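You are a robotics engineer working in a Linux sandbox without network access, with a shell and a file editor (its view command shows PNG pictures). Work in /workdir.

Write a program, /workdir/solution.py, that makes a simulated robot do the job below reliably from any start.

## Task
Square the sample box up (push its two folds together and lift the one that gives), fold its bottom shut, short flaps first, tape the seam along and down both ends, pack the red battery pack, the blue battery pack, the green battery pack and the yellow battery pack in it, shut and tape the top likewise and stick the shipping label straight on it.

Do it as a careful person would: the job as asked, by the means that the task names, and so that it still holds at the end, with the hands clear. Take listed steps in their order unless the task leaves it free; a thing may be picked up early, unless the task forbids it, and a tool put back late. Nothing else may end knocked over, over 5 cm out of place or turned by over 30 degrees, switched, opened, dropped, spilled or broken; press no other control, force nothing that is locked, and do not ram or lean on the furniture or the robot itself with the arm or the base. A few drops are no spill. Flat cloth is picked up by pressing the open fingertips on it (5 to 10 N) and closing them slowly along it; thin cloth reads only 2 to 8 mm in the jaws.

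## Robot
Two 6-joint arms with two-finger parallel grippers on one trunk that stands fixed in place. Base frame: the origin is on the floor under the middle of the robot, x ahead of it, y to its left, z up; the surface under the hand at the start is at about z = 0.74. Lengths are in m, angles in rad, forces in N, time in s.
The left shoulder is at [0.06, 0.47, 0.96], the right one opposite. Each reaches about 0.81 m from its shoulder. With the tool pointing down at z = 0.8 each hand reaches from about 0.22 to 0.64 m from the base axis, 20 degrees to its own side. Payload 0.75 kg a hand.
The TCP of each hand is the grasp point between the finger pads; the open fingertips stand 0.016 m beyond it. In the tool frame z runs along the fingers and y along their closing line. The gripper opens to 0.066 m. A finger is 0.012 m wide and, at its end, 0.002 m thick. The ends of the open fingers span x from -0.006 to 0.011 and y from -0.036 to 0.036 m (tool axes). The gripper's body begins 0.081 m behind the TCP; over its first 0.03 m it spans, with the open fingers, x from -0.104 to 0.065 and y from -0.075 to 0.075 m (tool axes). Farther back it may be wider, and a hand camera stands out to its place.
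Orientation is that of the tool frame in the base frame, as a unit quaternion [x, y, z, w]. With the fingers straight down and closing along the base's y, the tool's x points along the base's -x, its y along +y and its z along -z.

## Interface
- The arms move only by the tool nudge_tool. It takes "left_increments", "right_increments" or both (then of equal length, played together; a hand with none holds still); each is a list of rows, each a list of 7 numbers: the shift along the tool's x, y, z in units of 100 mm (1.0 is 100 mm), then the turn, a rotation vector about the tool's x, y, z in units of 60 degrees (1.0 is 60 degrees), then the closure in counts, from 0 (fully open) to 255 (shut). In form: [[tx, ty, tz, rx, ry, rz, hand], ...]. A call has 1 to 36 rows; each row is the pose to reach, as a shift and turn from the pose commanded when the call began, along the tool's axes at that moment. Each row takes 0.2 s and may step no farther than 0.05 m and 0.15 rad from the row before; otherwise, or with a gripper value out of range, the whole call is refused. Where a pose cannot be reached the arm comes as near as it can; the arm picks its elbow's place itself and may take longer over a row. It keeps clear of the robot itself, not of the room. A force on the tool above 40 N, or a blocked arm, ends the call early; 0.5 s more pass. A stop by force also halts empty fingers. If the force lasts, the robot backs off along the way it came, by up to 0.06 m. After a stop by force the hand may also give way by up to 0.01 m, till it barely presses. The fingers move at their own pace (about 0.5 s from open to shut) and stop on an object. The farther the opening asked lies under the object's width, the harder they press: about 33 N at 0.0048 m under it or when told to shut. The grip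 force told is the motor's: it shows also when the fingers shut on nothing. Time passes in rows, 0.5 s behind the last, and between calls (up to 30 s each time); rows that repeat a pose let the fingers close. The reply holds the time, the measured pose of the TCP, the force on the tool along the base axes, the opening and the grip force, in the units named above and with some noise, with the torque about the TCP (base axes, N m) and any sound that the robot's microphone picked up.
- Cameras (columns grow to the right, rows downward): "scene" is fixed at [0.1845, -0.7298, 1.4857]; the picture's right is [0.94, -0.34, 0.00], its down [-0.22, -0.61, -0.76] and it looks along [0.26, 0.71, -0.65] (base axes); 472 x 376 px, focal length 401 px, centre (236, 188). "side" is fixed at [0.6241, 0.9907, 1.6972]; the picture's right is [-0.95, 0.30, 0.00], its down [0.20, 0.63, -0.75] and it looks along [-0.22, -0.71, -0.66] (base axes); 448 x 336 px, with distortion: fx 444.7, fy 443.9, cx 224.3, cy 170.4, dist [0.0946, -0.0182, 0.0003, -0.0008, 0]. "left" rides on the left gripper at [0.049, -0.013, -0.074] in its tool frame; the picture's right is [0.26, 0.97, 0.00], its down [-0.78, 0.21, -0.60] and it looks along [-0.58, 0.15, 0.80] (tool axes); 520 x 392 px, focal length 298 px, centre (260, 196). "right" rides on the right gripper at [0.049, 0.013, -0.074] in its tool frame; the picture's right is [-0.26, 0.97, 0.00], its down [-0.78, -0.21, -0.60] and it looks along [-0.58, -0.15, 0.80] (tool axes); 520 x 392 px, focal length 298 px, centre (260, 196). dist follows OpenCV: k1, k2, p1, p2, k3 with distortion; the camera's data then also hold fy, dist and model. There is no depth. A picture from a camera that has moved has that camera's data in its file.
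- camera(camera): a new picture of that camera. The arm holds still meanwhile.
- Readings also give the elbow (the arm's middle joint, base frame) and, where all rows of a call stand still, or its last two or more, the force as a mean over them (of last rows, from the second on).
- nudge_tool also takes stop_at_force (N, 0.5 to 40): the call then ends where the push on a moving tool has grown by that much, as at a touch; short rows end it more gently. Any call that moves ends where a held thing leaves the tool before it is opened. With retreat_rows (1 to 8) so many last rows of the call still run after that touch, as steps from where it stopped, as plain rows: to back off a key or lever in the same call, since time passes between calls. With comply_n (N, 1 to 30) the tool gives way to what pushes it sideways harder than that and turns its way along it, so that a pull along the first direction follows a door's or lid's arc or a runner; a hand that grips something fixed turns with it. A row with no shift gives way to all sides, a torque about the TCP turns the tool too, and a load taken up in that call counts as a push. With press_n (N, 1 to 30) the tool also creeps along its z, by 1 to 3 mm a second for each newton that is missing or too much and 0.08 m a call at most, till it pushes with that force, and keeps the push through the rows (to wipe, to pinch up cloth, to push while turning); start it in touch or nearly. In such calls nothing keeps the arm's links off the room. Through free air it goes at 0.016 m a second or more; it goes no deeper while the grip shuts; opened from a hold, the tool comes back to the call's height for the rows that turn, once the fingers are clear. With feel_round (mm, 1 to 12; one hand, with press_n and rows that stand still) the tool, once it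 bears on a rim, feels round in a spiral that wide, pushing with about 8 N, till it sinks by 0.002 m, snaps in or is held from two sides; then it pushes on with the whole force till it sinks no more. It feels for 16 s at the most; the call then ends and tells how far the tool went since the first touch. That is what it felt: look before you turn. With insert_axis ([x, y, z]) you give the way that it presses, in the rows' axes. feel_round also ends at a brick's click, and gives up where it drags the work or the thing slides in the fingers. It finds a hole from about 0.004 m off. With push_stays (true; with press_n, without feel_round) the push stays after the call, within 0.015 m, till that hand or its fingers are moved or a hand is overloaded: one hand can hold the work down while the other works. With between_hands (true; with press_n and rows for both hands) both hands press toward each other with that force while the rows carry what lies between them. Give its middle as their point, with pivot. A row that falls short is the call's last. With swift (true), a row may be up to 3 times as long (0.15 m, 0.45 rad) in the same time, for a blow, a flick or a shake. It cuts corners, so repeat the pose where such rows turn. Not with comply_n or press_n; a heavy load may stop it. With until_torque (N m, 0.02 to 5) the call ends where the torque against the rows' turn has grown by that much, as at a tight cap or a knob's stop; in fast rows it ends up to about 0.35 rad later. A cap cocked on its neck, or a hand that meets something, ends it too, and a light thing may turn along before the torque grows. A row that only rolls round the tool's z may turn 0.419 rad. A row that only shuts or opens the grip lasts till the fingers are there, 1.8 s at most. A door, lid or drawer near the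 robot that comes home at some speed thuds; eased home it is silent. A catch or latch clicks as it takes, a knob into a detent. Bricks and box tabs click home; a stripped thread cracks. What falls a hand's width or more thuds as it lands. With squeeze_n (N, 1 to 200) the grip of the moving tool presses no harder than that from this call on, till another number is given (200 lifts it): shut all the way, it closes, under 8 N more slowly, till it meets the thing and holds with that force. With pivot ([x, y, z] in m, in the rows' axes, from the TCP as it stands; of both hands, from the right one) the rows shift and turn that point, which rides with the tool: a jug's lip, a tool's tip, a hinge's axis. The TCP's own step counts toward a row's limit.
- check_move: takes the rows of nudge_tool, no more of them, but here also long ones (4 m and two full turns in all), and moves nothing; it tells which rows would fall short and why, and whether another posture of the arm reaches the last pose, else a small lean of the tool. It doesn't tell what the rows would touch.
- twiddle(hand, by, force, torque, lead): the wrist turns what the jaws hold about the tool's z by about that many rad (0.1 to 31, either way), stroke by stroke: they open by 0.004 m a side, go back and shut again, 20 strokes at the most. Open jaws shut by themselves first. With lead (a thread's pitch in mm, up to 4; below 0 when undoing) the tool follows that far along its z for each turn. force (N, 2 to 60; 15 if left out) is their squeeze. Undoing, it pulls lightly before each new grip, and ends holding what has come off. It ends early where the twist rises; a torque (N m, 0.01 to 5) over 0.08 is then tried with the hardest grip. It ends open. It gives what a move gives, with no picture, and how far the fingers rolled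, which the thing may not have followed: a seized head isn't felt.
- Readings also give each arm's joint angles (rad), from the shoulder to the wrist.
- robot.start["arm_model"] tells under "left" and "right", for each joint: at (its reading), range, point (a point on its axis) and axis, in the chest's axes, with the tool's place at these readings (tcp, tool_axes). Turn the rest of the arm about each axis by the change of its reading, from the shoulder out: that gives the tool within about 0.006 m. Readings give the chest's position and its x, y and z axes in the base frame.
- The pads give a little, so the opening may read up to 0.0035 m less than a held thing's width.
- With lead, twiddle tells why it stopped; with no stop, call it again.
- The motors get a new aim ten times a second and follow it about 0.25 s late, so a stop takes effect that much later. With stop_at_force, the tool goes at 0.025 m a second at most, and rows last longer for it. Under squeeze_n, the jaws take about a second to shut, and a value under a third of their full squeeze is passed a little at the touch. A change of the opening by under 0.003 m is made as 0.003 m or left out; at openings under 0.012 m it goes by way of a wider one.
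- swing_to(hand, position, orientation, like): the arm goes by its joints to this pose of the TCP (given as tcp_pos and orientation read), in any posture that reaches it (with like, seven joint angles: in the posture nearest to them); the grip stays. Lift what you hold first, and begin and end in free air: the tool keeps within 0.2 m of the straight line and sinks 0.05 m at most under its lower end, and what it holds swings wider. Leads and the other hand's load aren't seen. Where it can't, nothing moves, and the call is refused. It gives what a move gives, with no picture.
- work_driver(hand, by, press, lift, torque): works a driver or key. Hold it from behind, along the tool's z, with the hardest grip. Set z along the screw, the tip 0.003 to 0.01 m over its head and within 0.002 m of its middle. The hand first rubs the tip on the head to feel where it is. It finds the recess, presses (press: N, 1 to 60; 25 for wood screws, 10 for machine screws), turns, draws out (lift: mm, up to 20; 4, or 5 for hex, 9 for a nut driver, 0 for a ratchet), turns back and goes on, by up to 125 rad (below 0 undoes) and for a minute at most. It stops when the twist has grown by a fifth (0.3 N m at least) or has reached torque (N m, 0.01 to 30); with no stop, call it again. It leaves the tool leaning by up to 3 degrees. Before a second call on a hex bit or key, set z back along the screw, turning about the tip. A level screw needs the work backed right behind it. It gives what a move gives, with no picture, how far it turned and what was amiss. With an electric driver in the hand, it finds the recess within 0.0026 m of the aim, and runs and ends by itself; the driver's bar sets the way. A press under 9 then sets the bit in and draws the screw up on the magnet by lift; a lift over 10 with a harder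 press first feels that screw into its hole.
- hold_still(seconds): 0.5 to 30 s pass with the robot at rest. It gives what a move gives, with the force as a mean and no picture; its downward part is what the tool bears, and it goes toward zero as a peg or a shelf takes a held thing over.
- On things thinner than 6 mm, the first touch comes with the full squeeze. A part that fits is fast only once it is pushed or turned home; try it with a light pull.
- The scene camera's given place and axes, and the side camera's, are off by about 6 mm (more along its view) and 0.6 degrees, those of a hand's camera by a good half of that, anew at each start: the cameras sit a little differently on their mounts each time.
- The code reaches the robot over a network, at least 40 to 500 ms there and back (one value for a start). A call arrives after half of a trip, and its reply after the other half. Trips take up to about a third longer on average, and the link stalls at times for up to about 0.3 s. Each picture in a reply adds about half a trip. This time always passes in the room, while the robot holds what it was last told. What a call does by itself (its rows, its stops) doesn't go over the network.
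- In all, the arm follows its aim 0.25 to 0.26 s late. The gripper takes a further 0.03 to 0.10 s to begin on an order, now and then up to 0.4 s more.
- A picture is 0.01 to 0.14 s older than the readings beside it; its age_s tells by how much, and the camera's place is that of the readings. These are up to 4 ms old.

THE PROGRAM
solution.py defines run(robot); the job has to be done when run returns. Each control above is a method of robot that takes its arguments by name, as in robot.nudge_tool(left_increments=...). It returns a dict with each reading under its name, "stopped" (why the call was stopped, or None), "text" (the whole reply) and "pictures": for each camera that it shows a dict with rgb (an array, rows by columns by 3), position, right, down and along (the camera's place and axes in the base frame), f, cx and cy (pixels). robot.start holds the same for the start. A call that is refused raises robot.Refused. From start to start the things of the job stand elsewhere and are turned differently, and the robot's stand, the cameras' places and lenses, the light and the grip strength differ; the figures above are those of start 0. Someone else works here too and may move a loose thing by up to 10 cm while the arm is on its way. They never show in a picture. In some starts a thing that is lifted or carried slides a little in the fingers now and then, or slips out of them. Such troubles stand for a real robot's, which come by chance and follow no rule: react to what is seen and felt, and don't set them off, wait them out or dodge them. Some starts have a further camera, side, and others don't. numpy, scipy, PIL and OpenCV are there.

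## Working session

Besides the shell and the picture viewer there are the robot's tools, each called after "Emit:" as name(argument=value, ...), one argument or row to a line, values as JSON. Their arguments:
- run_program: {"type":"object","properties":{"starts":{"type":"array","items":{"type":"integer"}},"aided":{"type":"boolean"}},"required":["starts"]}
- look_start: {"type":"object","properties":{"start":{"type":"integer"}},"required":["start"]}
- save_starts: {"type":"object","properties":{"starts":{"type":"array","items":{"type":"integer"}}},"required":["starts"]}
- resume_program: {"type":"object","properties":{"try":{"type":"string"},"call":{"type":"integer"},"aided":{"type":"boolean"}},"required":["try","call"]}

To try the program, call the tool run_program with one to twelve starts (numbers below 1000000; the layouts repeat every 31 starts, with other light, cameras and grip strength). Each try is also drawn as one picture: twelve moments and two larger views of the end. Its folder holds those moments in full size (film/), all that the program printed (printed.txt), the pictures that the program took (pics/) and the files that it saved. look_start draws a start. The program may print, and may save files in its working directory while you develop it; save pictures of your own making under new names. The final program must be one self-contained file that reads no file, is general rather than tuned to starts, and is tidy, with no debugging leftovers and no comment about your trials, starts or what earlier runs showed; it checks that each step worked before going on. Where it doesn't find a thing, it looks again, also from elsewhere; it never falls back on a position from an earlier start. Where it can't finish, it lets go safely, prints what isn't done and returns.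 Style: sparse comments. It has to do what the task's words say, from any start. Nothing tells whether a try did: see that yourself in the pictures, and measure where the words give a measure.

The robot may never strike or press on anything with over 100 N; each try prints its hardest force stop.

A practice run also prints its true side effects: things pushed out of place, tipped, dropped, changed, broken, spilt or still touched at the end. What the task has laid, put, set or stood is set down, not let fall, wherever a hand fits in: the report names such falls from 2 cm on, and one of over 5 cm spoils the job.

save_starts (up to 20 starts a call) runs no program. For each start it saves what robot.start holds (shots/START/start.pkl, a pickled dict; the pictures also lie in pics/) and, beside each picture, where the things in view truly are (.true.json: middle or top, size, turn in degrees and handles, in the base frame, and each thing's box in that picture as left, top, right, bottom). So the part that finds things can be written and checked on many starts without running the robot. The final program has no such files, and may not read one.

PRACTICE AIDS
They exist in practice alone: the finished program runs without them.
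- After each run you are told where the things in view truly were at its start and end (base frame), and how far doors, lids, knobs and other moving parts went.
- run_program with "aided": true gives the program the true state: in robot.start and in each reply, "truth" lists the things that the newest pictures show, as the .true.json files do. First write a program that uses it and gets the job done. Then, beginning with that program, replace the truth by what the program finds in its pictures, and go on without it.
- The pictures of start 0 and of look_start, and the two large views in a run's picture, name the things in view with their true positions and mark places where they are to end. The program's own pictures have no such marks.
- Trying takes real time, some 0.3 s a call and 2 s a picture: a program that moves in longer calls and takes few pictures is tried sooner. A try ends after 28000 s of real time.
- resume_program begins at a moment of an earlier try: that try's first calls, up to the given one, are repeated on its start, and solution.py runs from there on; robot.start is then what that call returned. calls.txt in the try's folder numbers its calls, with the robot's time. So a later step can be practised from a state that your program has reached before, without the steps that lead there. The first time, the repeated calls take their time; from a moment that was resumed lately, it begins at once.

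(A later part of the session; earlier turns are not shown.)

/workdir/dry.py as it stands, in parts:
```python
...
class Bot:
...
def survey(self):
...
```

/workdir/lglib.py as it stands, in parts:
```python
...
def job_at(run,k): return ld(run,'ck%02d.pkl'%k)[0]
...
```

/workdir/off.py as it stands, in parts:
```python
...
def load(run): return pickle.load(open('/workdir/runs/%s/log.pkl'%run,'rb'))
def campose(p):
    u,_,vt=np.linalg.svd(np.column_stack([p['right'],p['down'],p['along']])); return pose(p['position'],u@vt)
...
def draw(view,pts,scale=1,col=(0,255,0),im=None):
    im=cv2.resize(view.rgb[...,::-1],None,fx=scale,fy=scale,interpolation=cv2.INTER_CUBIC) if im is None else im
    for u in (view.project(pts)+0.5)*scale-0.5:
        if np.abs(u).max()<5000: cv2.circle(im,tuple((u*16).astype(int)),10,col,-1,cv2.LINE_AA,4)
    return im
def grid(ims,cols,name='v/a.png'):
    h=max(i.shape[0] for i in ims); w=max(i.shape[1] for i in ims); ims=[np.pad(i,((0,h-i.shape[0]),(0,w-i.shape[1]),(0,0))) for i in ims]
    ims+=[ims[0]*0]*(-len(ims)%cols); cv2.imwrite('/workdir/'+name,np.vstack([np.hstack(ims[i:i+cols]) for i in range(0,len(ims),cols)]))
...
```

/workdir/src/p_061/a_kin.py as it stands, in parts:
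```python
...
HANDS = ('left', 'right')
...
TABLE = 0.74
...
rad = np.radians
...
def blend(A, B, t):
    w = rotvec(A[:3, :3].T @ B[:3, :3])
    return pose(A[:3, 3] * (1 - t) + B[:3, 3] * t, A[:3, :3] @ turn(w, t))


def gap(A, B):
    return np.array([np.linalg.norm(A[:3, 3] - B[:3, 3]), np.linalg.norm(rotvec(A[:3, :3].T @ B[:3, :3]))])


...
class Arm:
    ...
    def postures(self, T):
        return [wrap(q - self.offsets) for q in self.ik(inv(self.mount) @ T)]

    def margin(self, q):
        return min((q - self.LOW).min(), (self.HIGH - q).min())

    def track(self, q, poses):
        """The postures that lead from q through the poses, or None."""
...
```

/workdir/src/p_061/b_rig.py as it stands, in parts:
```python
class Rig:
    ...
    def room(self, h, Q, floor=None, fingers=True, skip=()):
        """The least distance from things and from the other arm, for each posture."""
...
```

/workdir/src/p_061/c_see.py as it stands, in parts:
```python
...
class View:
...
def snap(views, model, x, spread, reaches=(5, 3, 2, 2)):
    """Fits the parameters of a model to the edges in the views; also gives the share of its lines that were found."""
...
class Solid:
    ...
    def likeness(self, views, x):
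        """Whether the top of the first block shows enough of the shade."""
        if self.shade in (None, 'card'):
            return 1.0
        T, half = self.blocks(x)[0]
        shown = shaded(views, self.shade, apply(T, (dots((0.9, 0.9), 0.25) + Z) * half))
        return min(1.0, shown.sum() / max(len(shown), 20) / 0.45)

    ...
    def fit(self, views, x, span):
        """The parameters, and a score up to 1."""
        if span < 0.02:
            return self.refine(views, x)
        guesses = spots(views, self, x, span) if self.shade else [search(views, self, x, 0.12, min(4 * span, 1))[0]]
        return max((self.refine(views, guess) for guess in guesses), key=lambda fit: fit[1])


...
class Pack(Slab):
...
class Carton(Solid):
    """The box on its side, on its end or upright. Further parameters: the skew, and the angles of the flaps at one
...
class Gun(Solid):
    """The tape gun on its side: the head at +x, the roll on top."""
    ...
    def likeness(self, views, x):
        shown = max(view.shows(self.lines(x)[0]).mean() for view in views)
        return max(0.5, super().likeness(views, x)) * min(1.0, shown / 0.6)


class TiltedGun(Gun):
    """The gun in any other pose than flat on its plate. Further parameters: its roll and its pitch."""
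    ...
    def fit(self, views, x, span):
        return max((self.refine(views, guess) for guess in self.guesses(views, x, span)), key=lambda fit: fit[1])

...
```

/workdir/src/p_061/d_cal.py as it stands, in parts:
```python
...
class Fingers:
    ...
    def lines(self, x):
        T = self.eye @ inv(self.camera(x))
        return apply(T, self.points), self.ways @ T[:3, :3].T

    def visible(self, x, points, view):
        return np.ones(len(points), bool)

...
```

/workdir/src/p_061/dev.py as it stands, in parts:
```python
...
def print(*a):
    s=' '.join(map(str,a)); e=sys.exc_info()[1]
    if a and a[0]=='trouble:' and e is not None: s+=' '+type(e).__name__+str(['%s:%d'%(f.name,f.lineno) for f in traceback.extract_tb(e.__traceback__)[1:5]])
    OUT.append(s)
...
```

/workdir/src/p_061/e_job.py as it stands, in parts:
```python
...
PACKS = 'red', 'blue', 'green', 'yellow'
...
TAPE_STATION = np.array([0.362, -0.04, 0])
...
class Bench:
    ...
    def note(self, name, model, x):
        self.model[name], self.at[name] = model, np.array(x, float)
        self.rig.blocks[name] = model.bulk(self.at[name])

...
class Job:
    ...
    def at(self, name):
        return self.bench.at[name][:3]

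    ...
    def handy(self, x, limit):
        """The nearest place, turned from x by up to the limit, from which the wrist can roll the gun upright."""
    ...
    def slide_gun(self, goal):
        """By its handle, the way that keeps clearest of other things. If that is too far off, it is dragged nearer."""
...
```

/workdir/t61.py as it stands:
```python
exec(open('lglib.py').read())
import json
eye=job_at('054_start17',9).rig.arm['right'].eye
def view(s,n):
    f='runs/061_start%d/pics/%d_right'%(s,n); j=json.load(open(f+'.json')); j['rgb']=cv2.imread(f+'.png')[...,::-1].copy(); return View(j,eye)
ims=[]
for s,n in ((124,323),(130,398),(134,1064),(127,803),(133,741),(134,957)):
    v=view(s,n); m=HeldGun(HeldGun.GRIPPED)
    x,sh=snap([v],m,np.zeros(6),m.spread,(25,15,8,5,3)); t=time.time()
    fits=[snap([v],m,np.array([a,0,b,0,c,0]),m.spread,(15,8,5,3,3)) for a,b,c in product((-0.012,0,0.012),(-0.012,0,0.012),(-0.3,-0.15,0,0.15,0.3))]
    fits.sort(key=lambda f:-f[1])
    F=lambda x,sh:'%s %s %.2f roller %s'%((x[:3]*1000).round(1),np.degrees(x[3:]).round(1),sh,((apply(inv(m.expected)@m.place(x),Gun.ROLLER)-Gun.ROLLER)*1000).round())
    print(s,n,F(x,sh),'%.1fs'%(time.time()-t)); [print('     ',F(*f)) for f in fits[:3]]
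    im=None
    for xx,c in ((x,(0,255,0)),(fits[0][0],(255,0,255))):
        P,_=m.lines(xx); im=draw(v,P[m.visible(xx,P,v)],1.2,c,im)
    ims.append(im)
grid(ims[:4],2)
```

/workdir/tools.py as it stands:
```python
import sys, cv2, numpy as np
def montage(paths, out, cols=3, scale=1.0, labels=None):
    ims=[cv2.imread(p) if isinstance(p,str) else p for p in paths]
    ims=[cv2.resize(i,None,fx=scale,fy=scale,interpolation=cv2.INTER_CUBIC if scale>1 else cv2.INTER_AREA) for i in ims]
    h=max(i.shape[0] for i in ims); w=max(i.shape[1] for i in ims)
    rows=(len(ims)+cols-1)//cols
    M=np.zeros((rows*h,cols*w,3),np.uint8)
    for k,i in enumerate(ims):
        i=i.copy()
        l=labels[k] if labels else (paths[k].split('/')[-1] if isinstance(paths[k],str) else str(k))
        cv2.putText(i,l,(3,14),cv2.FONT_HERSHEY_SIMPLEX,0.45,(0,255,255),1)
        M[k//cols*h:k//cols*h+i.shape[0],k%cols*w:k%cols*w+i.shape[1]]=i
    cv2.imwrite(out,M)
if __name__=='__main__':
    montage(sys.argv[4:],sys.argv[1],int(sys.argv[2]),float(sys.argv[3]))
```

View /workdir/v/a.png

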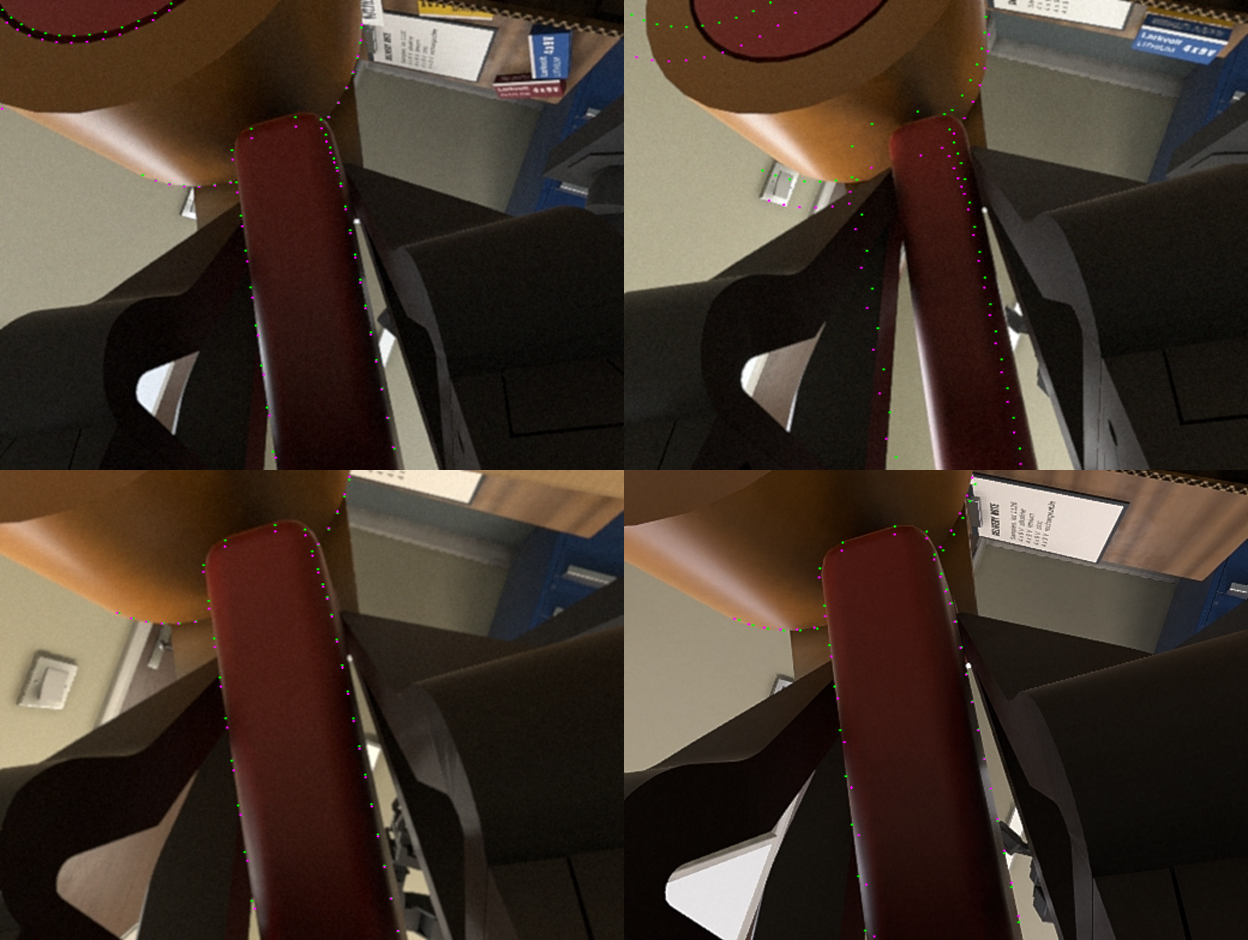

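```bash
cd /workdir; cat >> t61.py <<'E'
v=view(130,398)
fits=[snap([v],m,np.array([a,0,b,0,c,0]),m.spread,(15,8,5,3,3)) for a,b,c in product((-0.012,0,0.012,0.024,0.036),(-0.03,-0.02,-0.01,0,0.012),(-0.3,-0.15,0,0.15,0.3))]
fits.sort(key=lambda f:-f[1]); [print('     ',F(*f)) for f in fits[:6]]
E
sed -i 's/for s,n in ((124,323).*/for s,n in ((124,323),):/' t61.py; python3 t61.py; grep -h "in hand" runs/05[34]_*/out.txt | cut -c1-130 | head -60
```

```text
124 323 [-2.9 -0.4 -6.5] [ 0.3  4.3 -0.1] 0.78 roller [ -3.  -1. -20.] 2.2s
      [-3.9 -0.2 -7.3] [-0.1  2.2 -0.3] 0.78 roller [ -4.  -1. -14.]
      [-2.1 -0.1 -8.5] [-0.3  4.6  0. ] 0.67 roller [ -2.  -0. -23.]
      [-1.7 -0.2 -8.5] [-0.2  6.2  0. ] 0.59 roller [ -2.  -0. -28.]
      [  4.8  -0.8 -29. ] [ 0.8  5.8 -0. ] 0.63 roller [  5.  -1. -48.]
      [  5.3  -1.  -27.9] [1.  6.8 0.2] 0.60 roller [  5.  -0. -50.]
      [  4.6  -1.2 -27. ] [0.9 7.1 0. ] 0.59 roller [  5.  -1. -50.]
      [ 10.4  -0.4 -34.2] [ 0.2 -1.3 -0.4] 0.49 roller [ 10.  -2. -30.]
      [  9.   -0.5 -32.6] [0.6 2.4 0.1] 0.48 roller [  9.  -0. -41.]
      [  1.2  -0.6 -22.6] [ 0.4 13.2 -0.1] 0.47 roller [ -1.  -1. -65.]
  [376] in hand: roller [  0.    0.8 -11.5] turn [0.1 3.5 0.4] true: centre [ 0.  1. -1.] handle [-0.  2. -1.]
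  [721] in hand: roller [-0.9  1.  -6.3] turn [-0.   1.8  0.4] true: centre [-0.  0. -1.] handle [-0.  2. -2.]
  [828] in hand: roller [  0.2   0.7 -11.2] turn [-0.1  3.5  0.3] true: centre [-0.  1. -2.] handle [ 0.  2. -1.]
  [934] in hand: roller [ 0.2  0.7 -5.3] turn [0.  1.5 0.3] true: centre [ 0.  1. -2.] handle [ 0.  3. -1.]
  [1041] in hand: roller [ -1.    0.5 -10.3] turn [-0.1  3.3  0.3] true: centre [ 1.  1. -3.] handle [ 1.  2. -1.]
  [362] in hand: roller [  0.2   1.  -12.5] turn [0.  3.7 0.4] true: centre [-0.  2. -0.] handle [-0.  3.  0.]
  [761] in hand: roller [ -0.6   0.8 -11.2] turn [0.  3.3 0.4] true: centre [-0.  1.  0.] handle [0. 2. 0.]
  [474] in hand: roller [ -0.7   1.9 -12.3] turn [-0.2  3.1  0.6] true: centre [-2.  1.  2.] handle [-1.  2.  0.]
  [832] in hand: roller [  0.3   1.6 -11.7] turn [-0.1  2.9  0.5] true: centre [-2.  1.  1.] handle [-1.  2. -0.]
  [343] in hand: roller [ -2.   -1.  -10.4] turn [-0.1  3.6 -0. ] true: centre [ 1.  1. -2.] handle [ 2.  2. -2.]
  [681] in hand: roller [-1.8 -0.1 -9. ] turn [-0.   3.   0.2] true: centre [ 1.  0. -3.] handle [ 1.  1. -1.]
  [350] in hand: roller [-2.8  0.6 -8.9] turn [0.6 3.1 0.4] true: centre [ 1.  2. -4.] handle [ 2.  2. -2.]
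  [727] in hand: roller [-2.5  0.4 -9.1] turn [0.6 3.1 0.3] true: centre [ 1.  2. -3.] handle [ 2.  2. -2.]
  [354] in hand: roller [ -3.    0.5 -10. ] turn [0.5 3.4 0.3] true: centre [ 1.  1. -3.] handle [ 2.  1. -1.]
  [694] in hand: roller [-1.5  0.2 -9.2] turn [0.5 3.2 0.2] true: centre [ 1.  1. -3.] handle [ 2.  2. -2.]
  [355] in hand: roller [ -2.1   0.  -10.2] turn [0.  3.4 0.2] true: centre [-1.  1. -3.] handle [-0.  2. -2.]
  [344] in hand: roller [-1.3  0.7 -2.1] turn [-0.1  0.8  0.4] true: centre [ 1.  1. -3.] handle [ 1.  3. -1.]
  [714] in hand: roller [-2.1  0.4 -1.2] turn [-0.   0.4  0.4] true: centre [-0.  2. -2.] handle [ 0.  3. -3.]
  [337] in hand: roller [-1.7  0.6 -2.6] turn [0.6 0.9 0.4] true: centre [ 0.  1. -3.] handle [ 1.  1. -2.]
  [676] in hand: roller [-2.6  0.4 -2.6] turn [0.6 1.  0.3] true: centre [ 0. -0. -3.] handle [ 1.  1. -3.]
  [353] in hand: roller [  0.    0.5 -10.4] turn [0.2 3.3 0.3] true: centre [ 0.  1. -3.] handle [ 1.  2. -2.]
  [711] in hand: roller [-1.2  1.  -5.8] turn [-0.   1.6  0.4] true: centre [-1.  1. -1.] handle [ 1.  2. -2.]
  [399] in hand: roller [ 1.1  1.9 -7.6] turn [-0.   1.6  0.6] true: centre [-3.  0.  1.] handle [-2.  2. -1.]
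  [760] in hand: roller [ 0.8  1.3 -5.8] turn [0.1 1.  0.4] true: centre [-2.  1.  1.] handle [-1.  2.  0.]
  [359] in hand: roller [-1.7  0.6 -9.2] turn [0.  3.1 0.4] true: centre [ 0.  0. -3.] handle [ 1.  1. -1.]
  [715] in hand: roller [-1.8  0.8 -9.3] turn [-0.   3.1  0.5] true: centre [-1.  1. -3.] handle [ 0.  1. -2.]
  [461] in hand: roller [  1.4   1.1 -15.6] turn [-0.2  4.4  0.4] true: centre [-0.  1.  1.] handle [-0.  2. -0.]
  [818] in hand: roller [  3.    0.7 -10.9] turn [-0.1  3.2  0.3] true: centre [ 0.  2. -1.] handle [0. 3. 0.]
  [413] in hand: roller [-2.1  0.1  0.2] turn [0.1 0.1 0.3] true: centre [ 1.  1. -2.] handle [ 2.  3. -3.]
  [782] in hand: roller [ 1.7 -1.2 -3.8] turn [ 0.1  1.4 -0. ] true: centre [ 2.  2. -2.] handle [ 2.  2. -2.]
  [552] in hand: roller [ -0.2   1.1 -11.7] turn [-0.   3.4  0.5] true: centre [-1.  2. -0.] handle [-1.  3.  0.]
  [913] in hand: roller [-1.4 -0.4 -6.2] turn [0.  1.7 0.2] true: centre [-1.  3. -1.] handle [-1.  3. -1.]
  [1021] in hand: roller [-0.7  0.5 -4.2] turn [-0.   1.   0.4] true: centre [-1.  3. -1.] handle [-0.  3. -1.]
  [1129] in hand: roller [ -0.6   0.3 -10.4] turn [-0.1  3.2  0.3] true: centre [-0.  3. -1.] handle [-0.  3.  1.]
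  [1237] in hand: roller [-1.9  1.4 -4.8] turn [-0.1  1.2  0.6] true: centre [-1.  2.  0.] handle [-2.  3.  0.]
  [396] in hand: roller [  0.6   0.5 -13.3] turn [0.1 3.4 0.1] true: centre [-2.  1.  1.] handle [-1.  1.  0.]
  [776] in hand: roller [  0.9   1.2 -17.1] turn [-0.1  4.7  0.4] true: centre [-2.  0.  1.] handle [-2.  2.  0.]
  [372] in hand: roller [-1.4  2.1 -7.9] turn [-0.2  1.7  0.6] true: centre [-1.  0.  2.] handle [-1.  2.  0.]
  [743] in hand: roller [ 1.9  1.6 -6. ] turn [0.2 1.2 0.6] true: centre [-1.  0.  0.] handle [-1.  2. -0.]
```

```bash
cd /workdir/runs/061_start134; awk '$2>2900' calls.txt | awk '{printf "%s:%s:%s ", $1,$2,substr($4,1,1)}' | cut -c1-1800; echo; ls pics | grep png | sort -n | tail -32 | tr '\n' ' '; echo; cd ../061_start128; awk '$2>1960' calls.txt | awk '{printf "%s:%s:%s ", $1,$2,substr($4,1,1)}' | cut -c1-1500; echo;  ls pics | grep png | sort -n | tail -16 | tr '\n' ' '
```

```text
1142:2903.8:n 1143:2905.3:n 1144:2905.8:c 1145:2914.3:n 1146:2916.8:n 1147:2918.3:n 1148:2918.8:c 1149:2923.8:n 1150:2925.5:n 1151:2925.9:c 1152:2929.7:n 1153:2931.3:n 1154:2931.8:c 1155:2937.6:n 1156:2939.2:n 1157:2939.7:c 1158:2947.0:n 1159:2951.8:n 1160:2953.2:n 1161:2954.3:n 1162:2955.5:n 1163:2956.7:n 1164:2958.4:n 1165:2960.0:n 1166:2962.7:n 1167:2963.9:n 1168:2965.4:n 1169:2967.2:n 1170:2969.8:n 1171:2971.4:n 1172:2971.8:c 1173:2979.1:n 1174:2980.6:n 1175:2981.0:c 1176:2982.8:n 1177:2985.8:n 1178:2987.7:n 1179:2988.9:n 1180:2990.0:n 1181:2991.2:n 1182:2992.7:n 1183:2993.1:c 1184:2995.0:n 1185:2996.8:n 1186:2998.0:n 1187:2999.1:n 1188:3000.4:n 1189:3002.1:n 1190:3005.3:n 1191:3007.7:n 1192:3010.0:n 1193:3011.5:n 1194:3016.9:n 1195:3018.1:s 1196:3021.3:n 1197:3022.8:n 1198:3023.3:c 1199:3027.9:n 1200:3029.4:n 1201:3029.9:c 1202:3033.3:n 1203:3034.9:n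 1204:3035.4:c 1205:3037.9:n 1206:3039.4:n 1207:3039.9:c 1208:3044.7:n 1209:3047.5:n 1210:3048.6:n 1211:3049.8:n 1212:3051.7:n 1213:3052.8:n 1214:3053.9:n 1215:3055.2:n 1216:3057.6:n 1217:3060.2:n 1218:3064.6:n 1219:3065.7:s 1220:3067.5:n 1221:3070.6:n 1222:3072.2:n 1223:3072.6:c 1224:3077.1:n 1225:3078.6:n 1226:3079.1:c 1227:3082.5:n 1228:3084.1:n 1229:3084.5:c 1230:3090.3:n 1231:3094.0:n 1232:3096.0:n 1233:3097.2:n 1234:3098.3:n 1235:3099.4:n 1236:3100.9:n 1237:3101.4:c 1238:3103.2:n 1239:3107.2:n 1240:3108.7:n 1241:3109.1:c 1242:3111.5:n 1243:3115.2:n 1244:3117.2:n 1245:3118.3:n 1246:3119.8:n 1247:3120.3:c 1248:3122.1:n 1249:3126.2:n 1250:3127.8:n 1251:3128.2:c 1252:3130.4:n 1253:3134.3:n 1254:3136.3:n 1255:3137.4:n 1256:3139.0:n 1257:3139.4:c 1258:3141.3:n 1259:3143.9:n 1260:3146.5:n 1261:3151.7:n 1262:3153.4:n 1263:3156.5:n 1264:3158.1:n 1265:3158.6:c 1266:3163.1:n 1267:3164.6:n 1268:3165.1:c 1269:3168.8:n 1270:317

1138_right.png 1147_right.png 1158_right.png 1161_left.png 1215_left.png 1219_right.png 1222_left.png 1225_right.png 1228_right.png 1244_right.png 1247_right.png 1255_right.png 1270_left.png 1273_right.png 1276_right.png 1279_right.png 1295_left.png 1298_right.png 1301_left.png 1309_left.png 1313_left.png 1320_left.png 1324_left.png 1330_left.png 1338_left.png 1341_right.png 1344_left.png 1352_left.png 1356_left.png 1364_left.png 1368_left.png 1373_left.png 
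905:1962.0:n 906:1963.3:n 907:1963.4:c 908:1968.0:n 909:1969.2:n 910:1969.3:c 911:1975.8:n 912:1977.0:n 913:1977.1:c 914:1983.1:n 915:1985.8:n 916:1986.6:n 917:1988.2:n 918:1989.1:n 919:1989.9:n 920:1990.8:n 921:1992.0:n 922:1992.1:c 923:1993.5:n 924:1994.9:n 925:1995.8:n 926:1996.6:n 927:1997.6:n 928:1999.0:n 929:2007.0:n 930:2008.2:n 931:2009.0:n 932:2009.9:n 933:2010.7:n 934:2015.6:n 935:2016.5:n 936:2018.5:n 937:2020.6:n 938:2025.3:n 939:2026.2:s 940:2027.4:n 941:2030.4:n 942:2031.6:n 943:2031.7:c 944:2035.8:n 945:2037.1:n 946:2037.2:c 947:2040.9:n 948:2042.2:n 949:2042.3:c 950:2045.9:n 951:2048.0:n 952:2050.0:n 953:2051.3:n 954:2055.1:n 955:2058.2:n 956:2059.4:n 957:2059.5:c 958:2063.7:n 959:2064.9:n 960:2065.0:c 961:2068.8:n 962:2070.0:n 963:2070.1:c 964:2073.8:n 965:2075.9:n 966:2077.9:n 967:2079.2:n 968:2083.1:n 969:2086.0:n 970:2087.3:n 971:2087.4:c 972:2091.5:n 973:2092.8:n 974:2092.9:c 975:2096.6:n 976:2097.8:n 977:2097.9:c 978:2101.6:n 979:2103.7:n 980:2105.7:n 981:2107.2:n 982:2111.0:n 983:2113.1:n 984:2115.1:n 985:2116.4:n 986:2117.7:n 

961_left.png 965_right.png 968_left.png 971_right.png 974_right.png 977_left.png 986_left.png 1008_left.png 1011_right.png 1014_left.png 1022_left.png 1025_right.png 1028_left.png 1036_left.png 1039_right.png 1042_left.png 
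```

```bash
cd /workdir/runs/; A=061_start134/pics; B=061_start128/pics; python3 ../tools.py ../v/a.png 4 0.62 $A/1247_right.png $A/1255_right.png $A/1270_left.png $A/1273_right.png $A/1276_right.png $A/1279_right.png $A/1295_left.png $A/1298_right.png $A/1301_left.png $A/1309_left.png $A/1313_left.png $A/1373_left.png $B/986_left.png $B/1008_left.png $B/1011_right.png $B/1014_left.png
```

```text
(no output)
```

View /workdir/v/a.png

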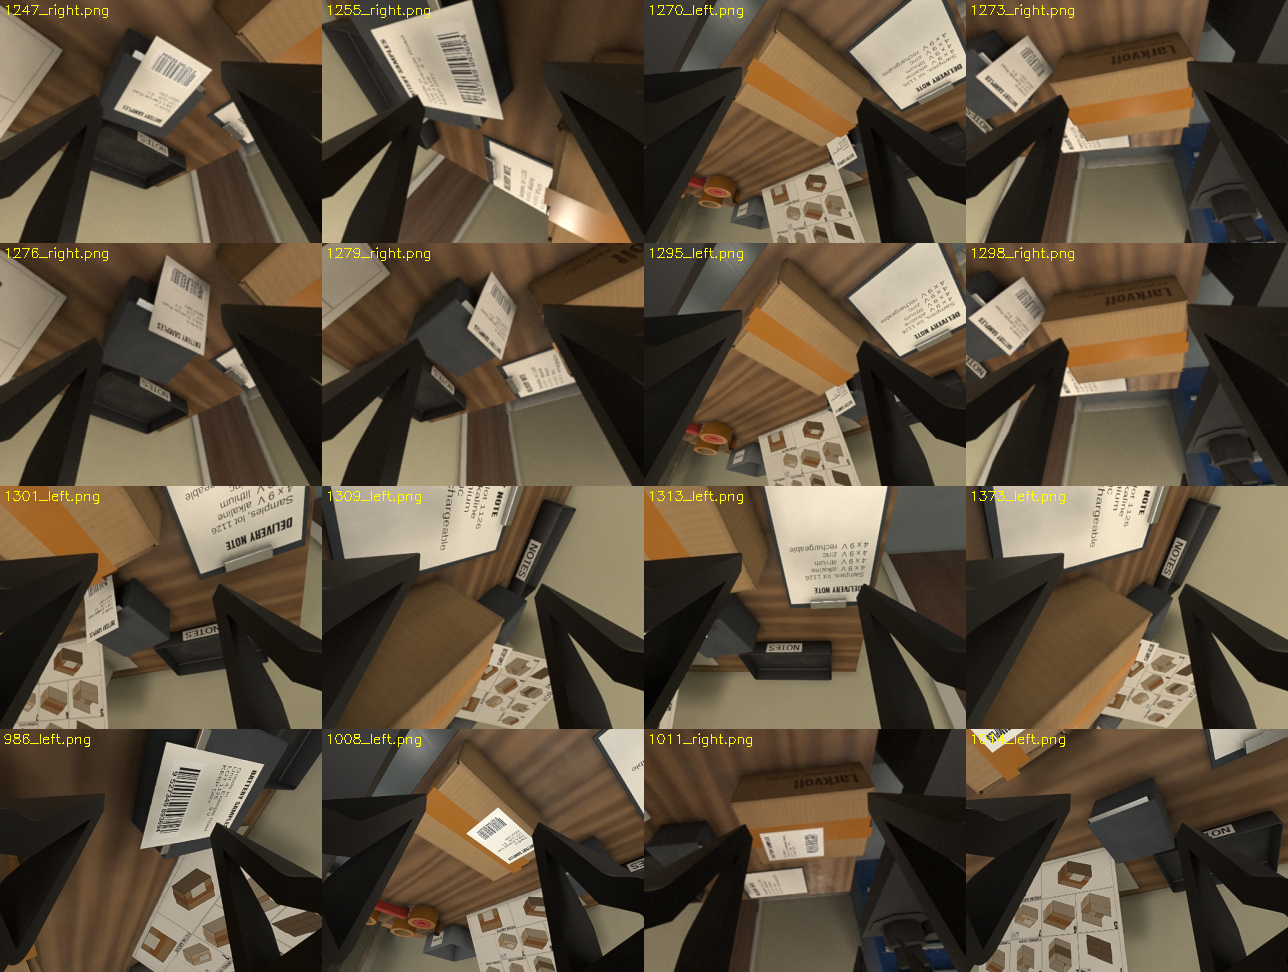

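```bash
cd /workdir; cat > t62.py <<'E'
exec(open('lglib.py').read())
import json
def pv(run,n,h='right'):
    f='runs/%s/pics/%d_%s'%(run,n,h); j=json.load(open(f+'.json')); j['rgb']=cv2.imread(f+'.png')[...,::-1].copy(); return View(j,campose(j))
if __name__=='__main__':
  print(sorted(int(f.split('/')[-1].split('_')[0]) for f in glob.glob('runs/061_start130/pics/*right.png'))[-50:-30])
  for n in (375,475,482,494,509,522,536,549):
    v=pv('061_start130',n); x,s=Gun().fit([v],np.array([0.45,-0.5,0,0]),0.3); print(n,x[:2].round(3),np.degrees(x[2]).round(),round(s,2))
E
python3 t62.py; ls runs | grep -E "start(6|37|68)$"
```

```text
[316, 334, 353, 370, 375, 386, 398, 468, 475, 479, 482, 488, 494, 503, 509, 516, 522, 530, 536, 542]
375 [ 0.433 -0.598] 12.0 0.87
475 [ 0.488 -0.59 ] 14.0 0.78
482 [ 0.498 -0.595] 14.0 0.72
494 [ 0.448 -0.48 ] -15.0 0.86
509 [ 0.398 -0.363] -30.0 0.84
522 [ 0.441 -0.472] -30.0 0.88
536 [ 0.388 -0.37 ] -24.0 0.82
549 [ 0.476 -0.453] -25.0 0.84
051_start6
```

```bash
cd /workdir; cat > t63.py <<'E'
import sys; sys.argv=sys.argv[:1]
exec(open('dry.py').read())
S=6; NOTE=[]; job=Job(Bot()); job.bench.survey(); b=job.bench
print({n:b.at[n][:3].round(2) for n in b.at})
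b.note('box',Carton('upright'),np.r_[TAPE_STATION,0,0,rad([50,50,90,90])])
job.gun_home=job.at('gun').copy()
for n,x in zip(PACKS,([0.58,-0.262,1.57,0],[0.312,0.259,0,0],[0.6,-0.36,0.5,0],[0.312,0.259,0,0])): b.note(n,Pack(n),x)
rig=job.rig
def explain(h,path,skip):
    arm=rig.arm[h]; fixed={'platform','back row'}
    path = path[:1] + [blend(A, B, t) for A, B in zip(path, path[1:]) for t in np.linspace(0, 1, 2 + int(max(gap(A, B) / [0.09, 0.5])))[1:]]
    out=[]
    for q in arm.postures(path[0]):
        Q=arm.track(q,path)
        if Q is None: out.append('notrack'); continue
        out.append('m%.2f air %.3f loose %.3f fixed %.3f'%(arm.margin(Q),rig.room(h,Q[0],skip=['left'])[0],rig.room(h,Q,0,False,{*skip,*fixed}).min(),rig.room(h,Q,TABLE+0.01,False,{*rig.blocks}-fixed|{*HANDS}).min()))
    return out
_e=Job.easiest
def easiest(s,options,skip=()):
    r=_e(s,options,skip)
    if r[0] is None and os.environ.get('V'):
        for o in options:
            if o[0]=='right': print('   ',o[1][1][:3,3].round(3),o[1][1][:3,2].round(2),explain('right',o[1],[*skip,'left']))
        raise SystemExit
    return r
Job.easiest=easiest
Job.drag=lambda *a: print('DRAG')
for d in ([0.06,0,0],[0,0.1,-0.5],[-0.05,0.2,-0.7]):
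    b.note('gun',Gun(),np.r_[job.gun_home+d,0]); job.slide_gun(job.handy(job.gun_home,60)[0]); print(job.at('gun'))
E
V=1 python3 t63.py | cut -c1-200
```

```text
{'box': array([ 0.4 , -0.24, -1.61]), 'gun': array([ 0.43, -0.6 ,  0.15]), 'label': array([0.61, 0.03, 0.12]), 'red': array([ 0.35, -0.  , -0.15]), 'blue': array([ 0.31,  0.14, -1.08]), 'green': array
[ 0.4348 -0.5998  0.145 ]
[ 0.4348 -0.5998  0.145 ]
[ 0.4348 -0.5998  0.145 ]
```

```bash
cd /workdir/runs/061_start129; awk '$2>1640 && $2<2100' calls.txt | awk '{printf "%s:%d%s ", $1,$2,substr($4,1,1)}' | cut -c1-2400; echo; ls pics | grep png | sort -n | awk -F_ '$1>800 && $1<1060' | sed 's/.png//;s/_right/r/;s/_left/l/' | tr '\n' ' '
```

```text
749:1641n 750:1648n 751:1649n 752:1649c 753:1654n 754:1655n 755:1655c 756:1656n 757:1657n 758:1658n 759:1660n 760:1662n 761:1664n 762:1665n 763:1667n 764:1668n 765:1669n 766:1671n 767:1672n 768:1674n 769:1677n 770:1678n 771:1679n 772:1680n 773:1681n 774:1682n 775:1683n 776:1685n 777:1687n 778:1690n 779:1694n 780:1695n 781:1696n 782:1698n 783:1701n 784:1703n 785:1706n 786:1709n 787:1712n 788:1715n 789:1716n 790:1716n 791:1718n 792:1720n 793:1721n 794:1725n 795:1728n 796:1736n 797:1740n 798:1742n 799:1744n 800:1749n 801:1750n 802:1751n 803:1755n 804:1756s 805:1759n 806:1761n 807:1761c 808:1765n 809:1766n 810:1766c 811:1774n 812:1775n 813:1775c 814:1777n 815:1779n 816:1779c 817:1782n 818:1783n 819:1783c 820:1800n 821:1801n 822:1801c 823:1827n 824:1831n 825:1835n 826:1836n 827:1836c 828:1839n 829:1840n 830:1840c 831:1843n 832:1844n 833:1844c 834:1846n 835:1847n 836:1847c 837:1851n 838:1852n 839:1852c 840:1855n 841:1856n 842:1856c 843:1863n 844:1865n 845:1865c 846:1867n 847:1868n 848:1868c 849:1871n 850:1872n 851:1872c 852:1877n 853:1879n 854:1879c 855:1881n 856:1882n 857:1882c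 858:1886n 859:1890n 860:1891n 861:1891c 862:1895n 863:1896n 864:1896c 865:1901n 866:1902n 867:1903c 868:1907n 869:1909n 870:1909c 871:1914n 872:1915n 873:1916c 874:1921n 875:1922n 876:1922c 877:1930n 878:1931n 879:1931c 880:1935n 881:1936n 882:1936c 883:1939n 884:1940n 885:1940c 886:1944n 887:1945n 888:1945c 889:1949n 890:1950n 891:1950c 892:1953n 893:1984n 894:1986n 895:1986c 896:2011n 897:2012n 898:2012c 899:2018n 900:2019n 901:2019c 902:2048n 903:2052n 904:2053n 905:2054n 906:2055n 907:2056n 908:2057n 909:2058n 910:2066n 911:2068n 912:2069n 913:2070n 914:2071n 915:2079n 916:2082n 917:2083n 918:2083c 919:2088n 920:2089n 921:2089c 

804r 812r 816l 869l 872r 875l 878r 881r 884r 890l 893l 896l 899l 902l 905l 908l 911l 914l 917l 920l 924r 927r 930r 933r 936r 939r 942r 946r 949r 952r 955r 959r 962r 965r 983r 986r 989r 992r 997l 1000l 1003l 1006l 1009l 1013l 1016l 1019l 1022l 1025l 1028l 1032r 1035r 1038r 1041r 1044r 1047r 1050r 1053r 1056r 1059r 
```

```bash
cd /workdir/runs/061_start129/pics; python3 ../../../tools.py ../../../v/a.png 4 0.62 875_left.png 878_right.png 881_right.png 884_right.png 959_right.png 962_right.png 965_right.png 983_right.png 986_right.png 989_right.png 992_right.png ../film/08*.png
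```

```text
(no output)
```

View /workdir/v/a.png

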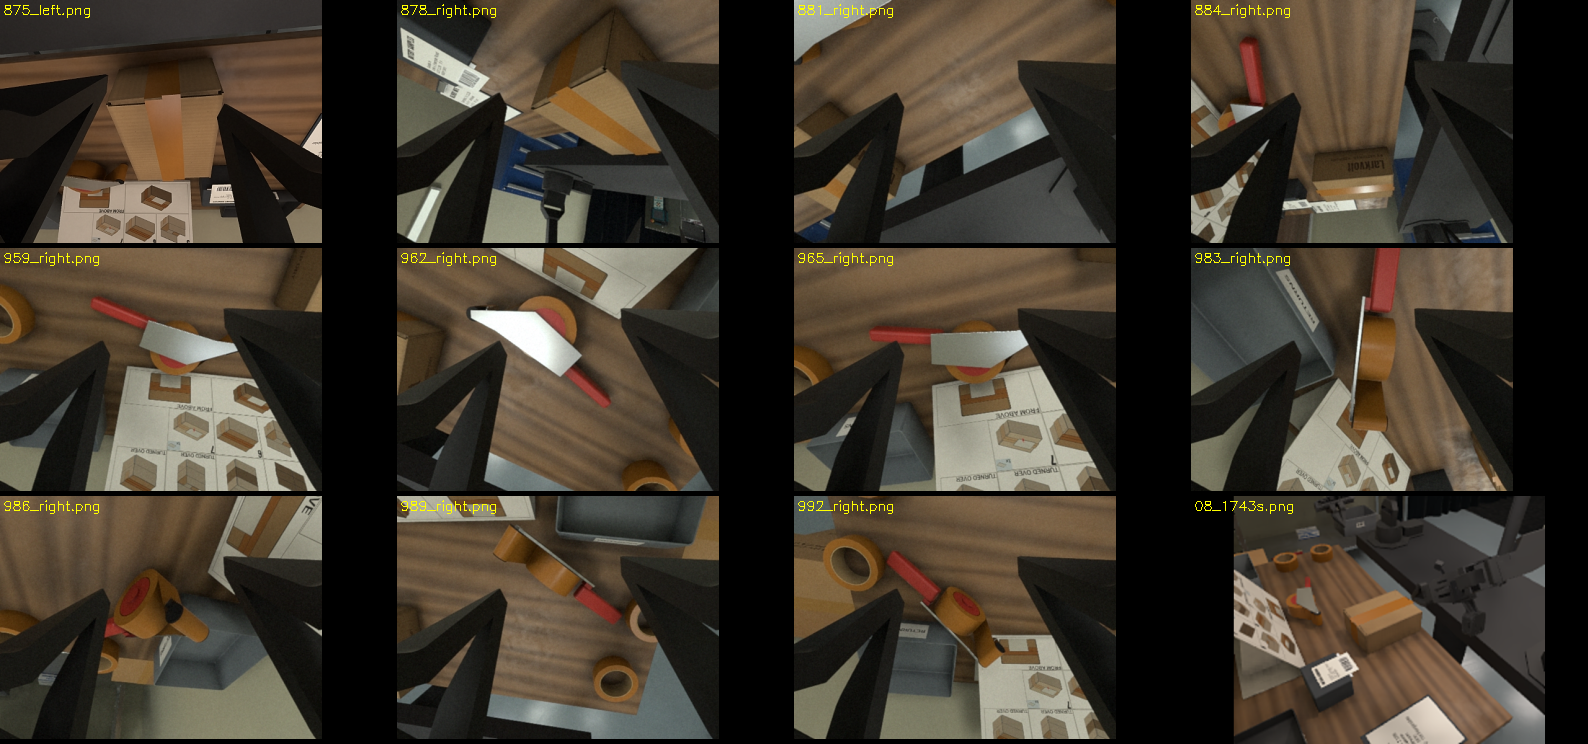

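```bash
cd /workdir; cat > t64.py <<'E'
exec(open('t62.py').read().split("if __name__")[0])
free=job_at('054_start17',9).rig.arm['right'].free
ims=[]
for n in (983,986,989,992):
    v=pv('061_start129',n); v.free*=free; m=TiltedGun(); t=time.time(); x,s=m.fit([v],np.array([0.58,-0.45,0,0,0,0]),0.3); print(n,x[:2].round(3),np.degrees(x[[2,4,5]]).round(),round(x[3],3),round(s,2),round(m.likeness([v],x),2),time.time()-t)
    P,_=m.lines(x); ims.append(draw(v,P[m.visible(x,P,v)],1.2))
grid(ims,2)
E
python3 t64.py
```

```text
983 [ 0.595 -0.479] [62. 95. -8.] -0.002 0.64 1.0 8.67844557762146
986 [ 0.559 -0.576] [-101.  179.   -2.] -0.0 0.22 0.5 8.32905888557434
989 [ 0.609 -0.48 ] [ 62. -90. -21.] -0.01 0.71 1.0 8.250895500183105
992 [ 0.639 -0.474] [ 51. 177.  -0.] -0.001 0.5 1.0 8.35063910484314
```

View /workdir/v/a.png

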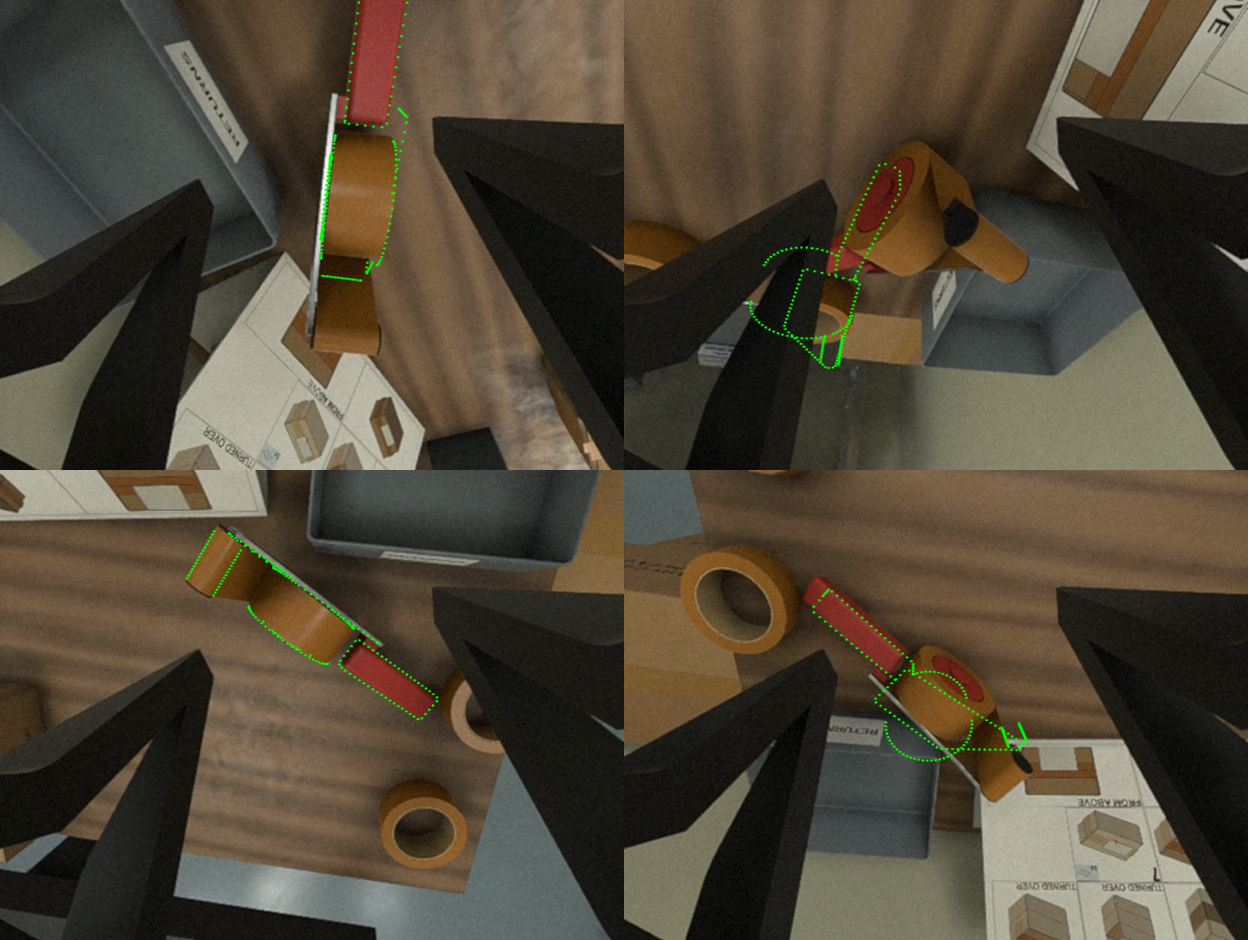

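Emit:
save_starts(
  starts=[129,130,134,128],
)

```text
shots/129: start.pkl, pics/000_scene.true.json, pics/000_right.true.json, pics/000_left.true.json, pics/000_side.true.json
shots/130: start.pkl, pics/000_scene.true.json, pics/000_right.true.json, pics/000_left.true.json, pics/000_side.true.json
shots/134: start.pkl, pics/000_scene.true.json, pics/000_right.true.json, pics/000_left.true.json, pics/000_side.true.json
shots/128: start.pkl, pics/000_scene.true.json, pics/000_right.true.json, pics/000_left.true.json, pics/000_side.true.json
```

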